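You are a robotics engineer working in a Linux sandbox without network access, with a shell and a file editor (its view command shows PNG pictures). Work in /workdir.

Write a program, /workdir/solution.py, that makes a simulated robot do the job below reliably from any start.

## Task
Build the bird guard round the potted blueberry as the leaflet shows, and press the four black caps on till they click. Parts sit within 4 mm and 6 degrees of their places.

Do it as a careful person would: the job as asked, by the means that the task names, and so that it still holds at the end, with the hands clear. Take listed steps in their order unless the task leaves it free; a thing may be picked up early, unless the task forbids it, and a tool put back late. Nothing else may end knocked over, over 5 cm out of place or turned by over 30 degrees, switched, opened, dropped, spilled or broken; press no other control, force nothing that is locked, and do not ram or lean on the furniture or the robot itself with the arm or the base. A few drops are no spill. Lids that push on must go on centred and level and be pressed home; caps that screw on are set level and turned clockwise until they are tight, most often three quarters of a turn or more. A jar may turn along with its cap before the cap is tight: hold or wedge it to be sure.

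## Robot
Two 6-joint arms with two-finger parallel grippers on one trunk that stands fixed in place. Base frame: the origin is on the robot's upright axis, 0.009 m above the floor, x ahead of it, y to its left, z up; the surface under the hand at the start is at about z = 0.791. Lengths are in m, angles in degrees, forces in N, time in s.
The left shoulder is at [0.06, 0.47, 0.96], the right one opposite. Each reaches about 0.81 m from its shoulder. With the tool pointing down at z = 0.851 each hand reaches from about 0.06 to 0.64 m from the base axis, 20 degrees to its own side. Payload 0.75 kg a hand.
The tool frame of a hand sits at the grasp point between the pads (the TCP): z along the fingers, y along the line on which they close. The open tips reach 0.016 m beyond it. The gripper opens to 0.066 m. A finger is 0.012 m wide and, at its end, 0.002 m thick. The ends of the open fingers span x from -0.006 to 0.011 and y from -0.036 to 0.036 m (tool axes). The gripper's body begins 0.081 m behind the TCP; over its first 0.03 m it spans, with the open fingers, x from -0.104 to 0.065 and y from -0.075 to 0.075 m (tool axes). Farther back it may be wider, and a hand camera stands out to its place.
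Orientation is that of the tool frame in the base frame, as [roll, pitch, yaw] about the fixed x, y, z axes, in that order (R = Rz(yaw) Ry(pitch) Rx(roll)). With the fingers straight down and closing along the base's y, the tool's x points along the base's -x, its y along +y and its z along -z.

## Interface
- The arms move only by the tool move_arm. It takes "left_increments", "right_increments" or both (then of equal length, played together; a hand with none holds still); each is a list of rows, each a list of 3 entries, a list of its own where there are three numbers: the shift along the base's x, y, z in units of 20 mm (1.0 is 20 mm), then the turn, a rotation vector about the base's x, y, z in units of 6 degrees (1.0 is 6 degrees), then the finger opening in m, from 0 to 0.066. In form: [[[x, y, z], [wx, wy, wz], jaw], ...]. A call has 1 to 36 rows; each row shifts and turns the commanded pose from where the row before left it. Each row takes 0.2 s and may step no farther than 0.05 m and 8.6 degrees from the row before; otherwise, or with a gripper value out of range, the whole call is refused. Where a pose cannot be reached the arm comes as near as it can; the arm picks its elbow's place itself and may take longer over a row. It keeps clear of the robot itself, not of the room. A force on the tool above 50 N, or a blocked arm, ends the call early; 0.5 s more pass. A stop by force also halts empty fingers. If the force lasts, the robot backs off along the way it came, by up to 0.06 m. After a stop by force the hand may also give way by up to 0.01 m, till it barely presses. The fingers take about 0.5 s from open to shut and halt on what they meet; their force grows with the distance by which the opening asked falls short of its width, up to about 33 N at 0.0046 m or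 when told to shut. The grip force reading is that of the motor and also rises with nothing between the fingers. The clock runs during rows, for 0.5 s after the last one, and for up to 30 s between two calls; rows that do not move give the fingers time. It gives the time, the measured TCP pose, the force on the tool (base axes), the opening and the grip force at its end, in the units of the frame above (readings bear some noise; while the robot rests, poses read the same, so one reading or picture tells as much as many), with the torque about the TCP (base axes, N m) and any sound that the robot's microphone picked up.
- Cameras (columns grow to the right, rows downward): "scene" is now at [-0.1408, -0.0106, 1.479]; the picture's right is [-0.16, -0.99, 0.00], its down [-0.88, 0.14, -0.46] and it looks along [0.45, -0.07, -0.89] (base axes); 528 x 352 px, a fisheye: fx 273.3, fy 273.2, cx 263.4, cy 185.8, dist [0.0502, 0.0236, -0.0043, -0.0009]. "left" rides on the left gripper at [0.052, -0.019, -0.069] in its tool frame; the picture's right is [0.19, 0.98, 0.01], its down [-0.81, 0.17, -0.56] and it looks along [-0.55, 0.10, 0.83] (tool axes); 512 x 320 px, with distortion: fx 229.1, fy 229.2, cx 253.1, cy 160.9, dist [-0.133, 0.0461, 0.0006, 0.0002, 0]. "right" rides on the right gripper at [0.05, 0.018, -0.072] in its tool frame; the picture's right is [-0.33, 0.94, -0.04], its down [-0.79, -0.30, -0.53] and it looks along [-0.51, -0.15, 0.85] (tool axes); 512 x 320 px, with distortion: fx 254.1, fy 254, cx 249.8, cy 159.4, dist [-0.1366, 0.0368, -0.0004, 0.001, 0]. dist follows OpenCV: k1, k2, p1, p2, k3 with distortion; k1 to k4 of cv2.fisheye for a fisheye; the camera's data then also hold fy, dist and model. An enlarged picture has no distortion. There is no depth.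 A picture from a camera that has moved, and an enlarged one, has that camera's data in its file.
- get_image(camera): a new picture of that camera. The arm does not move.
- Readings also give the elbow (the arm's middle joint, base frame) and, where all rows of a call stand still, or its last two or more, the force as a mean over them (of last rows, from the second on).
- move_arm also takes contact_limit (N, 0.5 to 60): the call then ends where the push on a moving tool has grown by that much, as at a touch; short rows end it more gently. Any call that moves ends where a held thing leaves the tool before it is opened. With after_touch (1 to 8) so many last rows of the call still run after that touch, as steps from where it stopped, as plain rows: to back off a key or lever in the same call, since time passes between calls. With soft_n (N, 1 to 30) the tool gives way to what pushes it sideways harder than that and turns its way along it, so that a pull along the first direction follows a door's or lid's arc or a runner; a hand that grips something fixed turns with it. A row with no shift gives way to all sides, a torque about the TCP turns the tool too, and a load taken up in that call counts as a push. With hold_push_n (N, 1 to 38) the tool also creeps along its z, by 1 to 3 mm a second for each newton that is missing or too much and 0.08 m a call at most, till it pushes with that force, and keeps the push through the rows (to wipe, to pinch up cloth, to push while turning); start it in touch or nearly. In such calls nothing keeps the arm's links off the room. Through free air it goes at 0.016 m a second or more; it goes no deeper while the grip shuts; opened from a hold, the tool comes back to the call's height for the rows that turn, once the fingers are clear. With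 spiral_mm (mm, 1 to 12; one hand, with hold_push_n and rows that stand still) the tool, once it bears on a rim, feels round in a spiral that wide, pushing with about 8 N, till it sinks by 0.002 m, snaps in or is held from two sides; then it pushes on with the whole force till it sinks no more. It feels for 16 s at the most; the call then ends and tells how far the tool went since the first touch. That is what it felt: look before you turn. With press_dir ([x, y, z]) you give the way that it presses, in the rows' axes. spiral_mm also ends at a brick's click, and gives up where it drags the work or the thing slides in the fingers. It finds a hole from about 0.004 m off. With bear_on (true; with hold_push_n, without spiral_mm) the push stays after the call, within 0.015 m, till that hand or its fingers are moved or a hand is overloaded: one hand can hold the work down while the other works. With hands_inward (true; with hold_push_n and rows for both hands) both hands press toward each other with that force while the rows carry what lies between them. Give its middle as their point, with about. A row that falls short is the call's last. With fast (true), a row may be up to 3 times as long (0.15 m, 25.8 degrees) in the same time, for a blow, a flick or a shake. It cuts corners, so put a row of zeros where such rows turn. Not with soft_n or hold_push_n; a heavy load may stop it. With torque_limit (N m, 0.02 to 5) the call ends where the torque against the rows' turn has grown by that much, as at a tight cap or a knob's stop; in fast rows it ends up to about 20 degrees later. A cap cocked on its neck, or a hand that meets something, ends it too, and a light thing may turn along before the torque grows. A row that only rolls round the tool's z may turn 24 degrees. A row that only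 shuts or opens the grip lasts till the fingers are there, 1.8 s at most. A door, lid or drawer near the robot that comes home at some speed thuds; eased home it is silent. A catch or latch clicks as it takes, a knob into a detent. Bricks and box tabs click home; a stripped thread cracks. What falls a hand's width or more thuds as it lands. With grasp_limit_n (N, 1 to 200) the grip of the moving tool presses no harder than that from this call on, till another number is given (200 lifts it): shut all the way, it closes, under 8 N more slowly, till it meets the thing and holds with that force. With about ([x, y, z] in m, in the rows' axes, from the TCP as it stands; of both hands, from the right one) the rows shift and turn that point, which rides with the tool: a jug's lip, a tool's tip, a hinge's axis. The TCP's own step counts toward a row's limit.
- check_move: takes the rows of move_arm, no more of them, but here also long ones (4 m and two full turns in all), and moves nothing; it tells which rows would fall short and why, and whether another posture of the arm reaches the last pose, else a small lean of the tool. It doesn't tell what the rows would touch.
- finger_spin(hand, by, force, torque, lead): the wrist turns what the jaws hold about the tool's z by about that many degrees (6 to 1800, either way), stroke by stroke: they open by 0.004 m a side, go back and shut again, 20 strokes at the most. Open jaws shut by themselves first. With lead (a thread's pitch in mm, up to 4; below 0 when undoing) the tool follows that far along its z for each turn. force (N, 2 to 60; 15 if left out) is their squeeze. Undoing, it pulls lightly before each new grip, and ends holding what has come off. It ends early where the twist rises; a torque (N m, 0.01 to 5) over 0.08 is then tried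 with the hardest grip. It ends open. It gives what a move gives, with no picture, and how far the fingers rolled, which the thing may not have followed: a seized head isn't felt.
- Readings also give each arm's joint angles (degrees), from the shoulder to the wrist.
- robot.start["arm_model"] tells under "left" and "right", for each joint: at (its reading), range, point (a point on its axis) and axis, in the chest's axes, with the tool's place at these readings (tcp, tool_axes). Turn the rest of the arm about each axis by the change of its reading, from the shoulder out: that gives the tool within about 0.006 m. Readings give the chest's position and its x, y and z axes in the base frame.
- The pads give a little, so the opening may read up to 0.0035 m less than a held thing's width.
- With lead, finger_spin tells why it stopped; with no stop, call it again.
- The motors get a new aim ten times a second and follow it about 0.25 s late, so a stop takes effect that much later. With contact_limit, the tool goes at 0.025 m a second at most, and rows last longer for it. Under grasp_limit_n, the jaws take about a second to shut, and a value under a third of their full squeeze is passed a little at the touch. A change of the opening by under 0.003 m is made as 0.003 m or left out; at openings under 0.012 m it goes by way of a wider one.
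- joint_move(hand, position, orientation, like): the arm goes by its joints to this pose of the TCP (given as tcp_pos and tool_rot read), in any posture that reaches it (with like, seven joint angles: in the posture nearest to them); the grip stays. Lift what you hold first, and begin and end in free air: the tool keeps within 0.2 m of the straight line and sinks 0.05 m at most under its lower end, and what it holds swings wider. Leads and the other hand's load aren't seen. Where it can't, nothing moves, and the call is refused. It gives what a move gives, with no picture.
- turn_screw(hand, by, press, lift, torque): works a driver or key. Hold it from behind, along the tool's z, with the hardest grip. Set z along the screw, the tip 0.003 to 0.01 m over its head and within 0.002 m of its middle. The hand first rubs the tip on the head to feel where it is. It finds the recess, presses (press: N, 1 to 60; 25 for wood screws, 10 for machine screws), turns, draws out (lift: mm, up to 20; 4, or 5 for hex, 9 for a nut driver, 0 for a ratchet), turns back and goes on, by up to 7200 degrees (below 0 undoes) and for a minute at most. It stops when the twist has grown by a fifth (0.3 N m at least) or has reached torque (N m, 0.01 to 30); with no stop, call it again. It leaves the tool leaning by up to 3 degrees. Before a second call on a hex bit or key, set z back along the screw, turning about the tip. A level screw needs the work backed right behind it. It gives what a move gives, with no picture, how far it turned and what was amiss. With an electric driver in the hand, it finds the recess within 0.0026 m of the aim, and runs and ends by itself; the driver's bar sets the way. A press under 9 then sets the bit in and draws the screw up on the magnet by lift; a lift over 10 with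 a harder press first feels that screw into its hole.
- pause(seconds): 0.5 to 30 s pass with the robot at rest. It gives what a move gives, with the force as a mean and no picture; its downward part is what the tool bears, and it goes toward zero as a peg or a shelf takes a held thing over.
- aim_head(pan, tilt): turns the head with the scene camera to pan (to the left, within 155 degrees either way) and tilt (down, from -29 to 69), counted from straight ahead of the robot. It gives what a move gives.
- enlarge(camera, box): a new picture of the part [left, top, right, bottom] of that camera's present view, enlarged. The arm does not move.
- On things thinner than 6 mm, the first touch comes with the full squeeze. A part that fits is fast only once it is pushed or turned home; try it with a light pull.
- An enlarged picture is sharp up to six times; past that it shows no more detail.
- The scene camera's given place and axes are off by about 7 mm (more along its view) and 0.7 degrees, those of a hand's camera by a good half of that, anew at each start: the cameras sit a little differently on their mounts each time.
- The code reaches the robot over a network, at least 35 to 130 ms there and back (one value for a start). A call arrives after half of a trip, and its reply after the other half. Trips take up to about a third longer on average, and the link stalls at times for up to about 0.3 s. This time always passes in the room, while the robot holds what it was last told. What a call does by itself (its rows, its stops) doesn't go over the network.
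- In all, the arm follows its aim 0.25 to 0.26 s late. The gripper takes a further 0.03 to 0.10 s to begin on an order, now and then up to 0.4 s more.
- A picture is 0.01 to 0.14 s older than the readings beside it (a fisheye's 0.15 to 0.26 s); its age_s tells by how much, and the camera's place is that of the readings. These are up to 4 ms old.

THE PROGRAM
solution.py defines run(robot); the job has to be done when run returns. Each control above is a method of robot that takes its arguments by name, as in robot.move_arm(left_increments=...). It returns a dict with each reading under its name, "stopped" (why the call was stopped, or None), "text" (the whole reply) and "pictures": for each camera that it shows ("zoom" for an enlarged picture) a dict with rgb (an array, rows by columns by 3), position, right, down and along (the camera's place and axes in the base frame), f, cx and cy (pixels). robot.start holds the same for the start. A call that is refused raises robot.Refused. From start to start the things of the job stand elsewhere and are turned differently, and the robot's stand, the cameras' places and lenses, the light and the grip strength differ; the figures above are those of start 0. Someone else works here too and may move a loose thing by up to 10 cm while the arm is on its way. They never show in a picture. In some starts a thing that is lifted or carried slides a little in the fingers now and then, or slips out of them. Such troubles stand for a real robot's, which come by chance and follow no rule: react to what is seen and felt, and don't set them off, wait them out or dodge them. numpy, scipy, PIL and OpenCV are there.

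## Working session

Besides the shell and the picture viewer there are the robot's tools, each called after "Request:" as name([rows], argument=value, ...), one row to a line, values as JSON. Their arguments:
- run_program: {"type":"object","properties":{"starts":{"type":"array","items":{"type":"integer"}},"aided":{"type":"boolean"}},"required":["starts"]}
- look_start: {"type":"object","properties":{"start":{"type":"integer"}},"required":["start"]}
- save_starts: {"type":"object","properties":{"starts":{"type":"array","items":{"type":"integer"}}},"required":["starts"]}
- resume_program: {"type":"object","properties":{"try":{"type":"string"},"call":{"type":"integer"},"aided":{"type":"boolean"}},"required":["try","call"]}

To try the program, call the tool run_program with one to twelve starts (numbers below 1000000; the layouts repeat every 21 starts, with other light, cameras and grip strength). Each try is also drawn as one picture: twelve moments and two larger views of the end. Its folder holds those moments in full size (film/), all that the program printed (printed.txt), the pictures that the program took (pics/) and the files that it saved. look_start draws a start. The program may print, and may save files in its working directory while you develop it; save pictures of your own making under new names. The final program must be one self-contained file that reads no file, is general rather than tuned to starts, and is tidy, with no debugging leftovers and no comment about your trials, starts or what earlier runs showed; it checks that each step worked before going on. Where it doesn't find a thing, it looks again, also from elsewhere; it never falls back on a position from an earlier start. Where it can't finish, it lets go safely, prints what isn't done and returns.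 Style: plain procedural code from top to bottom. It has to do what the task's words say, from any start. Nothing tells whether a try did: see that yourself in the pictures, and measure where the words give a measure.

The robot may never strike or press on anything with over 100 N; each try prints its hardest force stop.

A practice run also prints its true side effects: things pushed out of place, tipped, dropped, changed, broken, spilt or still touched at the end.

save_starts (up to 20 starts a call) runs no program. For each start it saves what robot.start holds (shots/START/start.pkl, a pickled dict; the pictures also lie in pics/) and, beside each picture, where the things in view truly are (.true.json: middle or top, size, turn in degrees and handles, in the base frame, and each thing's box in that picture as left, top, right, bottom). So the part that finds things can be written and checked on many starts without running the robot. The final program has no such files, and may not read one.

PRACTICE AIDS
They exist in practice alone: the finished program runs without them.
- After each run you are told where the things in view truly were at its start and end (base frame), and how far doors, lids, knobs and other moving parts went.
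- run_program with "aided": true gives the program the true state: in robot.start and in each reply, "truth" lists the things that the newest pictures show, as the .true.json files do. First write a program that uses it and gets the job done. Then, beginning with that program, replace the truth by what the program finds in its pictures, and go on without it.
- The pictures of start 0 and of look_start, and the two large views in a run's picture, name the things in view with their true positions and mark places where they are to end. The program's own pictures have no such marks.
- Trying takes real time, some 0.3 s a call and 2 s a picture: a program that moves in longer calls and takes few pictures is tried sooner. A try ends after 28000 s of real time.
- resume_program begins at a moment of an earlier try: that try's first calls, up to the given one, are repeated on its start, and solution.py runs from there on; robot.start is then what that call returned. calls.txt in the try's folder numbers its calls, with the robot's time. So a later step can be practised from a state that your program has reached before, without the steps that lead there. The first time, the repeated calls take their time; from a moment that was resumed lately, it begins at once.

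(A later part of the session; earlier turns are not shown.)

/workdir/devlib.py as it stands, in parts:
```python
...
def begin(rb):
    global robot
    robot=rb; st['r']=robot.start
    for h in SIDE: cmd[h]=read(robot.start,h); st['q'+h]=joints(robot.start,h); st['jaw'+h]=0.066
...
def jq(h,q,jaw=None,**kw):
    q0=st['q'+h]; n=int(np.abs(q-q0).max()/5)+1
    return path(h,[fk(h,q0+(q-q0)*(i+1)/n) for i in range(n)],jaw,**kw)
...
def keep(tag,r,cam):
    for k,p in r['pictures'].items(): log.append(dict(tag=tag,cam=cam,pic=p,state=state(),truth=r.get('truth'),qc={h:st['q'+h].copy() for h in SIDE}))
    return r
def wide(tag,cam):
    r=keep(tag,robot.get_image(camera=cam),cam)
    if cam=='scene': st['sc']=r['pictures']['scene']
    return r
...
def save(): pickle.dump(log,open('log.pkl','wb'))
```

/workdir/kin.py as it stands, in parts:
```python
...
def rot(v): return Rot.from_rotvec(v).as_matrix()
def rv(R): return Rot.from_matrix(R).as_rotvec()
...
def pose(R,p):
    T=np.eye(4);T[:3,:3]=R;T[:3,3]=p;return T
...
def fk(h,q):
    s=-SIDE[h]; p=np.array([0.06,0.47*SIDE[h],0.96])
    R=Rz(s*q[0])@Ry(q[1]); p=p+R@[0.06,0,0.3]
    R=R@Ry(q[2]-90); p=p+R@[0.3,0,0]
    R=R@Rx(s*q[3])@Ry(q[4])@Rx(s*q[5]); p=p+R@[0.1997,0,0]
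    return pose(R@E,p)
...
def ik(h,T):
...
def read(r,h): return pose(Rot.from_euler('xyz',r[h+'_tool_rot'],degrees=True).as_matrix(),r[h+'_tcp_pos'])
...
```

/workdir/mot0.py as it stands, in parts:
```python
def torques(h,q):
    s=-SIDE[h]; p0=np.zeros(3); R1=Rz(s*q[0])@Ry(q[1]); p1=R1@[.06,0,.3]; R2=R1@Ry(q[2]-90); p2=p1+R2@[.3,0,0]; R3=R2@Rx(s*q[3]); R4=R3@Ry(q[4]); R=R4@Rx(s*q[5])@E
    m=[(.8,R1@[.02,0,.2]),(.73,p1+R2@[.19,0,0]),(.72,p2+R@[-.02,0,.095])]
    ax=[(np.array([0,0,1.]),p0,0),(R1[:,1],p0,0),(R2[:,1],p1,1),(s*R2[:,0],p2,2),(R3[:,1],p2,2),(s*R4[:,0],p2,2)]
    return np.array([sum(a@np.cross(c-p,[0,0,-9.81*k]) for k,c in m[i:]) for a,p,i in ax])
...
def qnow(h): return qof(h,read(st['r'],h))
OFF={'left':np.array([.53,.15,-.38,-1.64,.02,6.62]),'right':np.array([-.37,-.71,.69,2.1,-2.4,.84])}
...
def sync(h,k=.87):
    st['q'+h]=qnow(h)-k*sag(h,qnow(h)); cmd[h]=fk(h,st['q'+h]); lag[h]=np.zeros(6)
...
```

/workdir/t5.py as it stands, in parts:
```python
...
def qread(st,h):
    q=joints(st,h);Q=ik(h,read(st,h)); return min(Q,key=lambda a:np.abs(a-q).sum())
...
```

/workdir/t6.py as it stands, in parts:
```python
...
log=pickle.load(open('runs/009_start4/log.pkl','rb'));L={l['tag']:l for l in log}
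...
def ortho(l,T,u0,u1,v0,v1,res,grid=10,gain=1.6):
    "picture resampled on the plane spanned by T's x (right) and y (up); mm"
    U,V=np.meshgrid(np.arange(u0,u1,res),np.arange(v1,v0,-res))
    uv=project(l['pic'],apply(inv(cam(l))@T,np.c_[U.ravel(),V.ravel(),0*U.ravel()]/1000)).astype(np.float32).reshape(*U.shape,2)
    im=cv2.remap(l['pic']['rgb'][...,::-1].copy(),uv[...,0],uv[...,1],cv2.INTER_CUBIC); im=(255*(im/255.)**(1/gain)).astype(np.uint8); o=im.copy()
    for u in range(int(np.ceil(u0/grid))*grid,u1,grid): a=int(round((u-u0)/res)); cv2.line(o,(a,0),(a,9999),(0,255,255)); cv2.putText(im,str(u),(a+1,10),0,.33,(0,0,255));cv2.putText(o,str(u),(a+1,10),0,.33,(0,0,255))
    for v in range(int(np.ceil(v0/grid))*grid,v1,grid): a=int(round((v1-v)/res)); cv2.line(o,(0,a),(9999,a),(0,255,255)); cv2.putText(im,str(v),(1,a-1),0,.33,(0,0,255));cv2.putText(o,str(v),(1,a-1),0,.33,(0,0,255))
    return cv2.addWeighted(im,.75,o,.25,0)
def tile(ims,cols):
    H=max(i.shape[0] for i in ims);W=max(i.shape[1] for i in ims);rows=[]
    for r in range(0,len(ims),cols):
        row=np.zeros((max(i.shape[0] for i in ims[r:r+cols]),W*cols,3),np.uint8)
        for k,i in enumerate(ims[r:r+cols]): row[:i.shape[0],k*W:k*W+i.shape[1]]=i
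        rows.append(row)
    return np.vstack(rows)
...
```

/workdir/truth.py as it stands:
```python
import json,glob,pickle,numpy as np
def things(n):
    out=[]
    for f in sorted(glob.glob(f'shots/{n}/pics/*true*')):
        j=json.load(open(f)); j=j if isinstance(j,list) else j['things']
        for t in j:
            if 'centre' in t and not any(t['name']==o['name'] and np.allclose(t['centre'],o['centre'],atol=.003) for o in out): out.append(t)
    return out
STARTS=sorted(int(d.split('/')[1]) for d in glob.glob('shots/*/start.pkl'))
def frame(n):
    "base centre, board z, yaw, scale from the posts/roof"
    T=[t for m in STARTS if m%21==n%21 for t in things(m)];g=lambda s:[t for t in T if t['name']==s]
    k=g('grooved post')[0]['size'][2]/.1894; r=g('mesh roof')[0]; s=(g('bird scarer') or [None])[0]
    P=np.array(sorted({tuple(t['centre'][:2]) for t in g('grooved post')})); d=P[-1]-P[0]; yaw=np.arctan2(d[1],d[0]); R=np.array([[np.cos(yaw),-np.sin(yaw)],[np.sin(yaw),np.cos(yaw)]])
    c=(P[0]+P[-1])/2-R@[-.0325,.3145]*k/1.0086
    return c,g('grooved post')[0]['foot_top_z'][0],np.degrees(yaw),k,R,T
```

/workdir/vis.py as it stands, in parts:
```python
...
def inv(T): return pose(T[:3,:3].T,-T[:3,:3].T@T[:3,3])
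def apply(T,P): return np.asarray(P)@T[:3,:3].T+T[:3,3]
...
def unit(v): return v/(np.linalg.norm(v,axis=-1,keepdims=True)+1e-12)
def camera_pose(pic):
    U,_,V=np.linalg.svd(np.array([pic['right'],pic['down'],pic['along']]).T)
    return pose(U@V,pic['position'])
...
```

View /workdir/v/a.png

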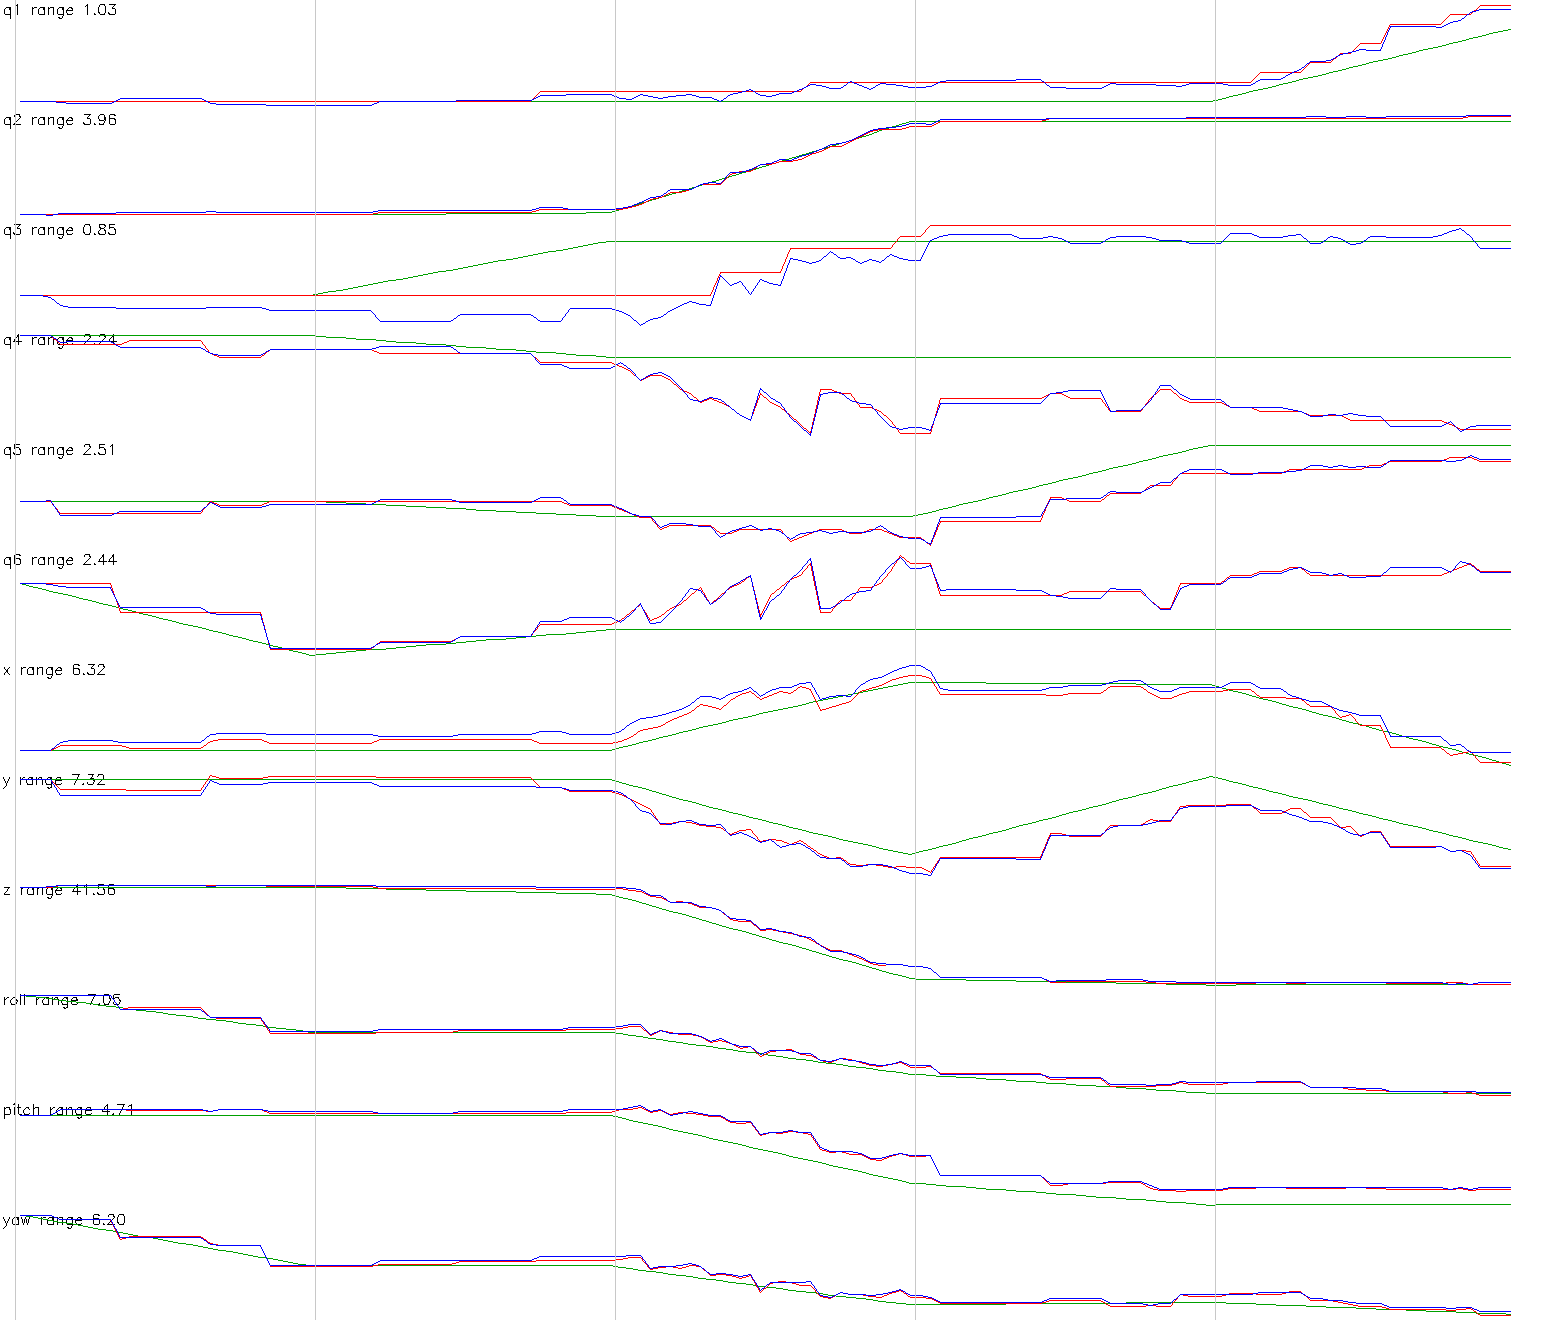

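```bash
cd /workdir
python3 - <<'E'
exec(open('t6.py').read().rsplit("if __name__",1)[0])
import json
A=[];Y=[]
for l in log:
    if l['tag']!='move': continue
    h=l['hand'];q=qread(l['state'],h);y={'left':[-0.86,-0.69,4.63,0.06,-0.91,0.06],'right':[-0.64,-0.18,9.79,-1.13,-0.56,-0.03]}[h];T=l['cmd']
    Q=ik(h,pose(T[:3,:3]@rot(np.radians(y[3:])),T[:3,3]+np.array(y[:3])/1000))
    if not Q: continue
    qc=min(Q,key=lambda a:np.abs(a-q).sum())
    if np.abs(q-qc).max()>5: continue
    T=fk(h,q);J=np.array([np.r_[(fk(h,q+e*.01)-T)[:3,3],rv(fk(h,q+e*.01)[:3,:3]@T[:3,:3].T)]/np.radians(.01) for e in np.eye(6)])
    Y.append(-J@np.r_[l['state'][h+'_wrist_force'],l['state'][h+'_moment']]);A.append([np.radians(qc-q),torques(h,q)])
A=np.array(A);Y=np.array(Y)
for j in range(6):
    X=np.c_[Y[:,j],A[:,1,j]];c=np.linalg.lstsq(X,A[:,0,j],rcond=None)[0];c2=np.linalg.lstsq(A[:,:,j],Y[:,j],rcond=None)[0];print(j,'kp',c2[0].round(),(1/c[0]).round(),'tau rms',Y[:,j].std().round(2),np.corrcoef(Y[:,j],A[:,0,j])[0,1].round(2))
p=json.load(open('runs/010_start4/pics/130_zoom.json'));p['rgb']=cv2.imread('runs/010_start4/pics/130_zoom.png')[...,::-1]
cc=pickle.load(open('cal4.pkl','rb'))[0];C=cc[3]@inv(cc[2])@camera_pose(p);cam=lambda l:C
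v=unit(np.array([.3,.05,1.1])-p['position']); z=unit(np.cross([0,0,-1],v));T=pose(np.array([np.cross(v,z),v,z]).T,np.array([.3,.05,1.1])+.05*z+[-.0009,.0002,.0021])
cv2.imwrite('v/a.png',ortho(dict(pic=p),T@pose(np.array([[0,0,1],[1,0,0],[0,1,0.]]).T,[0,-.012,0]),-200,30,-115,85,.2,gain=1.6))
print(apply(inv(read(log[0]['state'],'left')),[0,0,0])*0, (inv(read(L['posttopw']['state'],'left'))@camera_pose(L['posttopw']['pic']))[:3,3]*1000)
E
```

```text
0 kp -35.0 -2281.0 tau rms 0.92 -0.13
1 kp 13.0 474.0 tau rms 0.89 0.16
2 kp 292.0 385.0 tau rms 2.82 0.87
3 kp -5.0 -838.0 tau rms 0.35 0.32
4 kp -125.0 -1535.0 tau rms 1.86 -0.25
5 kp -2.0 -68.0 tau rms 0.06 -0.17
[ 0. -0.  0.] [ 47.57  -7.95 -67.71]
```

View /workdir/v/a.png

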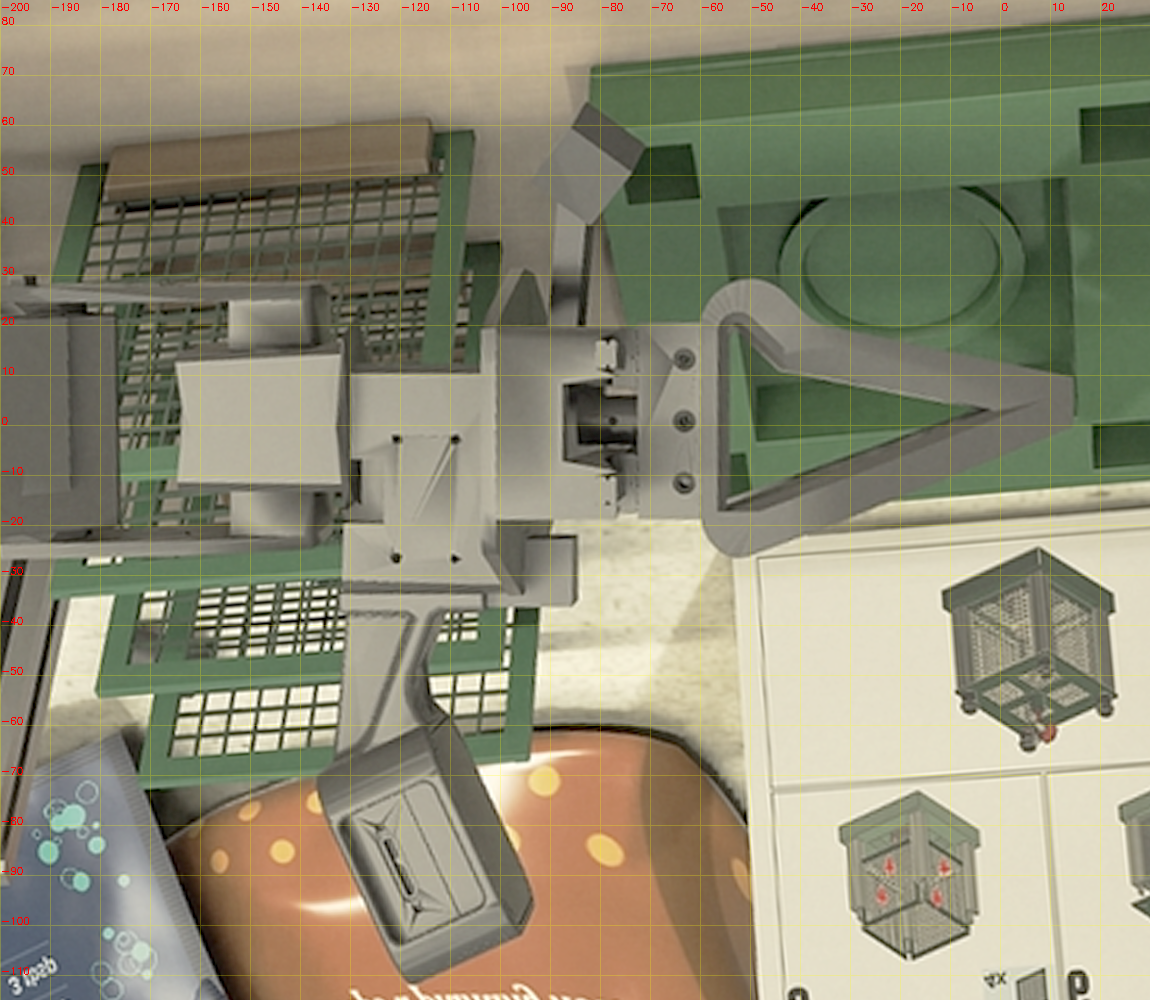

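```bash
mkdir -p /workdir/src /workdir/old && cd /workdir && cat > src/a_geometry.py <<'E'
"""Build the bird guard round the potted blueberry.

The parts are found by matching the edges of their known shapes to the pictures. The guard's base
serves as a gauge for the errors of the arms and cameras. Then each part is fetched, measured in the
hand, seated and checked, in the leaflet's order.

Lengths are in m, joint angles in degrees, and a pose is a 4 x 4 matrix in the robot's base frame.
"""
import cv2
import numpy as np
from scipy.optimize import least_squares
from scipy.spatial import ConvexHull
from scipy.spatial.transform import Rotation

X, Y, Z = 0, 1, 2
SIDE = {'left': 1, 'right': -1}
OTHER = {'left': 'right', 'right': 'left'}

state = {}   # the robot, its latest readings and what is known of the room
arms = {}    # per hand: its commanded pose, its calibration and the part that it holds
shapes = {}  # per kind of thing: its edges and convex solids
things = []  # all that stands in the work space, each with its kind and pose
chance = np.random.default_rng(0)


class Setback(Exception):
    """A step did not work."""


# ---------------------------------------------------------------- geometry

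def unit(v):
    return v / (np.linalg.norm(v, axis=-1, keepdims=True) + 1e-12)


def shift(x=0.0, y=0.0, z=0.0):
    T = np.zeros(np.broadcast(x, y, z).shape + (4, 4)) + np.eye(4)
    T[..., X, 3], T[..., Y, 3], T[..., Z, 3] = x, y, z
    return T


def turn(axis, degrees):
    a = np.radians(degrees)
    i, j = (axis + 1) % 3, (axis + 2) % 3
    T = np.zeros(np.shape(a) + (4, 4)) + np.eye(4)
    T[..., i, i] = T[..., j, j] = np.cos(a)
    T[..., j, i] = np.sin(a)
    T[..., i, j] = -np.sin(a)
    return T


def inv(T):
    return np.linalg.inv(T)


def apply(T, points):
    return np.asarray(points) @ T[:3, :3].T + T[:3, 3]


def nudge(T, step):
    """T shifted by step[:3] and turned about its own origin by the rotation vector step[3:]."""
    U = T.copy()
    U[:3, 3] += step[:3]
    U[:3, :3] = cv2.Rodrigues(np.array(step[3:6], float))[0] @ T[:3, :3]
    return U


def between(A, B):
    """The step that nudges A onto B."""
    return np.r_[B[:3, 3] - A[:3, 3], Rotation.from_matrix(B[:3, :3] @ A[:3, :3].T).as_rotvec()]


def heading(v):
    return np.degrees(np.arctan2(v[Y], v[X]))


def lean(T):
    return np.degrees(np.arccos(np.clip(T[..., Z, Z], -1, 1)))


def upright(T):
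    return shift(*T[:3, 3]) @ turn(Z, heading(T[:3, X]))


def grid(*axes):
    return [a.ravel() for a in np.meshgrid(*axes, indexing='ij')]


def span(reach, step):
    n = int(round(reach / step))
    return step * np.arange(-n, n + 1)


# ---------------------------------------------------------------- arm kinematics

UPPER_ARM, ELBOW_OFFSET, FOREARM, HAND = 0.3, 0.06, 0.3, 0.1997


def shoulder(hand):
    return np.array([0.06, 0.47 * SIDE[hand], 0.96])


def links(hand, q):
    """The frames of the upper arm, forearm, wrist and tool."""
    s = -SIDE[hand]
    q = np.transpose(q)
    upper = shift(*shoulder(hand)) @ turn(Z, s * q[0]) @ turn(Y, q[1])
    fore = upper @ shift(ELBOW_OFFSET, 0, UPPER_ARM) @ turn(Y, q[2] - 90)
    wrist = fore @ shift(FOREARM) @ turn(X, s * q[3]) @ turn(Y, q[4])
    return upper, fore, wrist, wrist @ turn(X, s * q[5]) @ shift(HAND) @ turn(Y, 90)


def forward(hand, q):
    return links(hand, q)[3]


def inverse(hand, T):
    """Joint angles for tool poses, with the elbow up and the wrist bent down."""
    s = -SIDE[hand]
    w = T[..., :3, 3] - HAND * T[..., :3, Z] - shoulder(hand)
    a, b = np.hypot(ELBOW_OFFSET, UPPER_ARM), FOREARM
    d = np.clip(np.linalg.norm(w, axis=-1), 0.02, a + b - 1e-6)
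    kink = np.degrees(np.arctan2(ELBOW_OFFSET, UPPER_ARM))
    bearing = np.degrees(np.arctan2(w[..., Y], w[..., X]))
    rise = np.arctan2(w[..., Z], np.hypot(w[..., X], w[..., Y]))
    q2 = 90 - kink - np.degrees(rise + np.arccos((a * a + d * d - b * b) / (2 * a * d)))
    q3 = 180 + kink - np.degrees(np.arccos((a * a + b * b - d * d) / (2 * a * b)))
    M = turn(Y, 90 - q2 - q3) @ turn(Z, -bearing) @ T @ turn(Y, -90)
    q4 = np.degrees(np.arctan2(M[..., 1, 0], -M[..., 2, 0]))
    q5 = np.degrees(np.arccos(np.clip(M[..., 0, 0], -1, 1)))
    q6 = np.degrees(np.arctan2(M[..., 0, 1], M[..., 0, 2]))
    return np.stack([s * bearing, q2, q3, s * q4, q5, s * q6], -1)


def strain(q):
    """0 for an easy posture, about 1 near a limit or a singularity, infinite beyond."""
    low, easy_low = np.array([[-100, -80, 30, -165, 13, -165], [-90, -60, 58, -120, 32, -135]])
    high, easy_high = np.array([[120, 66, 160, 165, 118, 165], [100, 58, 140, 120, 103, 135]])
    excess = np.maximum(0, np.maximum((easy_low - q) / (easy_low - low), (q - easy_high) / (high - easy_high)))
    return np.where(excess.max(-1) > 1, np.inf, (excess ** 2).sum(-1))


def joint_axes(hand, q):
    """For each joint a point on its axis, and that axis."""
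    s = -SIDE[hand]
    upper, fore, wrist, _ = links(hand, q)
    points = np.array([T[:3, 3] for T in (upper, upper, fore, wrist, wrist, wrist)])
    return points, np.array([[0, 0, s], upper[:3, Y], fore[:3, Y], s * fore[:3, X], wrist[:3, Y], s * wrist[:3, X]])


def gravity_torques(hand, q):
    upper, fore, _, tool = links(hand, q)
    points, axes = joint_axes(hand, q)
    torques = np.zeros(6)
    for joints, mass, centre in ((2, 0.8, apply(upper, [0.02, 0, 0.2])), (3, 0.73, apply(fore, [0.19, 0, 0])),
                                 (6, 0.72, apply(tool, [-0.02, 0, -0.105]))):
        lever = centre - points[:joints]
        torques[:joints] += 9.81 * mass * (lever[:, X] * axes[:joints, Y] - lever[:, Y] * axes[:joints, X])
    return torques
E
cat > src/b_shapes.py <<'E'
# ---------------------------------------------------------------- shapes (drawn in mm)

BASE_TOP, BASE_FLOOR, PITCH = 31, 5, 70
POST_SHOULDER, POST_TOP, POST_HALF = 168, 188.5, 11.1
PANEL_HALF, PANEL_TOP = 64, 140.3
SAUCER_FLOOR, ROOF_PLATE, ROOF_BOSS = 3.5, 5, 31.5
BOARD_THICK = 12


def line(a, b, step=5):
    """Edge samples, each a point and a direction."""
    a, b = np.array(a, float), np.array(b, float)
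    n = max(1, round(np.linalg.norm(b - a) / step))
    return np.hstack([a + (b - a) * (np.arange(n)[:, None] + 0.5) / n, np.tile(unit(b - a), (n, 1))])


def rectangle(x, y, z, half_x, half_y, step=5):
    P = [(x + i * half_x, y + j * half_y, z) for i, j in ((1, 1), (-1, 1), (-1, -1), (1, -1))]
    return np.vstack([line(P[i - 1], P[i], step) for i in range(4)])


def square(centre, z, half, step=5):
    return rectangle(centre, centre, z, half, half, step)


def circle(centre, z, radius, n):
    c, s = np.cos(np.arange(n) * 2 * np.pi / n), np.sin(np.arange(n) * 2 * np.pi / n)
    return np.c_[centre + radius * c, centre + radius * s, z + 0 * c, -s, c, 0 * c]


def fourfold(*edges):
    pairs = np.vstack(edges).reshape(-1, 3)
    return np.vstack([apply(turn(Z, a), pairs).reshape(-1, 6) for a in (0, 90, 180, 270)])


def block(xs, ys, zs):
    return np.transpose(grid(xs, ys, zs)).astype(float)


def lathe(profile, angles=range(0, 360, 30)):
    return np.vstack([apply(turn(Z, a), [(r, 0, z) for r, z in profile]) for a in angles])


def skin(hull, step):
    """Points all over a convex hull's surface, about a step apart."""
    points = []
    for corners in hull.points[hull.simplices]:
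        n = int(2 * np.ptp(corners, axis=0).max() / step) + 1
        i, j = np.triu_indices(n + 1)
        points.append(np.c_[i, j - i, n - j] @ corners / n)
    points = np.vstack(points)
    points = points[np.argsort(-np.linalg.norm(points - hull.points.mean(0), axis=1))]
    first = np.unique(np.floor((points - hull.points.mean(0)) / step), axis=0, return_index=True)[1]
    return points[first]


def shape(scale, solids, edges=(), profiles=(), step=10):
    """Convex solids given by their corners, sharp edges, and profiles of surfaces that are round about z."""
    hulls = [ConvexHull(np.asarray(corners) * scale) for corners in solids]
    return {'planes': [np.unique(h.equations.round(6), axis=0) for h in hulls],
            'skin': np.vstack([skin(h, step * scale) for h in hulls]),
            'edges': np.vstack([np.zeros((0, 6)), *edges]) * [scale, scale, scale, 1, 1, 1],
            'profiles': [np.array(p) * scale for p in profiles]}


def draw_kit(scale):
    """The kit's shapes, with scale metres to a drawn millimetre."""
    state['scale'] = scale
    shapes['base'] = shape(
        scale, [apply(turn(Z, a), block((54.2, 89.7), (-89.7, 89.7), (0, BASE_TOP))) for a in (0, 90, 180, 270)]
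        + [block((-55, 55), (-55, 55), (0, BASE_FLOOR))],
        [square(0, 0, 89.7, 7), square(0, BASE_TOP, 89.7), square(0, BASE_TOP, 54.2), square(0, BASE_FLOOR, 54.2, 7),
         fourfold(square(PITCH, BASE_TOP, 11.4, 3)), circle(0, 10, 31.3, 36), circle(0, 10, 39.7, 36)], step=18)

    h, top = POST_HALF, POST_SHOULDER
    pin = [(4.2, top), (4.2, 185), (2.3, POST_TOP)]
    shapes['post'] = shape(
        scale, [block((-h, h), (-h, h), (0, top)), lathe(pin, range(0, 360, 45))],
        [fourfold(line((h, h, 0), (h, h, top)), line((h, 2.7, 0), (h, 2.7, top - 4), 7),
                  line((2.7, h, 0), (2.7, h, top - 4), 7), square((h + 4.4) / 2, top, (h - 4.4) / 2, 2.3),
                  square((h + 2.7) / 2, 0, (h - 2.7) / 2, 2)), circle(0, POST_TOP, 2.3, 8)], [pin])
    shapes['post holder'] = shape(scale, [block((-18, 18), (-18, 18), (0, 21))])

    w, top = PANEL_HALF, PANEL_TOP
    bars = [((w, 0), (w, top), 5), ((-w, 0), (-w, top), 5), ((-w, top), (w, top), 4), ((-w, 0), (w, 0), 6),
            ((w - 8.4, 10), (w - 8.4, top - 10), 9), ((8.4 - w, 10), (8.4 - w, top - 10), 9),
            ((9 - w, top - 9.2), (w - 9, top - 9.2), 8), ((9 - w, 9.2), (w - 9, 9.2), 9)]
    shapes['panel'] = shape(scale, [block((-1.9, 1.9), (-w, w), (0, top))],
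                            [line((x, *a), (x, *b), step) for x in (-1.9, 1.9) for a, b, step in bars], step=12)
    shapes['panel holder'] = shape(scale, [block((-8, 8), (-53, 53), (0, 17))])

    boss = [(10.2, ROOF_PLATE), (10.2, ROOF_BOSS)]
    shapes['roof'] = shape(
        scale, [block((-84.2, 84.2), (-84.2, 84.2), (0, ROOF_PLATE)), lathe(boss)],
        [square(0, 0, 84.2, 7), square(0, ROOF_PLATE, 84.2, 6), circle(0, ROOF_BOSS, 10.2, 20),
         circle(0, ROOF_BOSS, 5.4, 14), fourfold(circle(PITCH, ROOF_PLATE, 5.9, 12), square(30, ROOF_PLATE, 21.5, 9))],
        [boss], step=14)

    wall = [(29.5, 0), (34, 17.8), (32.9, 17.8), (27.6, SAUCER_FLOOR)]
    shapes['saucer'] = shape(
        scale, [lathe(wall, (a, a + 24)) for a in range(0, 360, 24)] + [lathe([(29.5, 0), (29.5, SAUCER_FLOOR)])],
        [circle(0, 0, 29.5, 40), circle(0, 17.8, 34, 60), circle(0, 17.8, 32.2, 30), circle(0, 4.4, 27, 30)])

    body, collar = [(20.3, 0), (25.2, 47.7)], [(26.9, 47.7), (26.9, 56)]
    crown = [(14, 98), (31, 112), (31, 136), (14, 150)]
    shapes['plant'] = shape(
        scale, [lathe(body), lathe(collar), lathe(crown, range(0, 360, 45)), block((-3, 3), (-3, 3), (56, 100))],
        [circle(0, 0, 20.3, 40), circle(0, 56, 26.9, 48), circle(0, 56, 24.9, 30)], [body, collar])

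    stem = [(3.6, 0), (3.6, 52)]
    shapes['scarer'] = shape(scale, [lathe(stem), lathe([(24, 58), (24, 72)], range(0, 360, 45))],
                             [circle(0, 0, 3.6, 12), circle(0, 73, 3.6, 12)], [stem], step=7)
    socket = [(11.2, 0), (11.2, 20.6)]
    shapes['scarer holder'] = shape(scale, [lathe(socket)], [circle(0, 0, 11.2, 24), circle(0, 20.6, 11.2, 24)],
                                    [socket])

    neck, knob = [(10.1, 0), (10.1, 18)], [(10.1, 18), (12.9, 21.5), (8, 29), (2, 31.7)]
    shapes['cap'] = shape(scale, [lathe(neck), lathe(knob)], [circle(0, 0, 10.1, 28), circle(0, 21.5, 12.9, 28)],
                          [neck, knob], step=6)

    shapes['board'] = shape(scale, [block((-150, 150), (-333, 333), (-BOARD_THICK, 0))],
                            [rectangle(0, 0, z, 150.2, 333.1, 8) for z in (0, -BOARD_THICK)], step=100)


def draw_robot():
    shapes['finger'] = shape(0.001, [np.vstack([block((-3, 11), (0, 2.5), [16]), block((-27, 30), (0, 28), [-50]),
                                                block((-22, 22), (0, 30), [-62])])], step=8)
    shapes['forearm'] = shape(0.001, [block((0, 315), (-30, 30), (-26, 26))], step=26)
    for hand in SIDE:
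        cube = apply(arms[hand]['given mount'], block((-9, 9), (-9, 9), (-22, -4)) / 1000) * 1000
        shapes[hand] = shape(0.001, [block((-20, 20), (-75, 75), (-104, -64)), cube,
                                     block((-108, -60), (-22, 22), (-135, -88)),
                                     block((-62, -20), (-18, 18), (-133, -86)),
                                     block((-28, 28), (-32, 32), (-215, -104))], step=16)
E
cat > exp7.py <<'E'
def run(robot):
    begin(robot)
    for h in SIDE:
        OFF[h]*=0; sync(h); q=qnow(h); jq(h,np.r_[q[0],-40,105,0,95,q[5]],quiet=True); jq(h,np.r_[0,-40,105,0,95,0.],quiet=True)
    robot.aim_head(pan=0,tilt=45); wide('wide','scene')
    for v in (130,232):
        for u in (160,262,364): keep('tile',robot.enlarge(camera='scene',box=[u-58,v-58,u+58,v+58]),'scene')
    save()
E
cat kin.py vis.py devlib.py mot0.py exp7.py > solution.py
```

```text
(no output)
```

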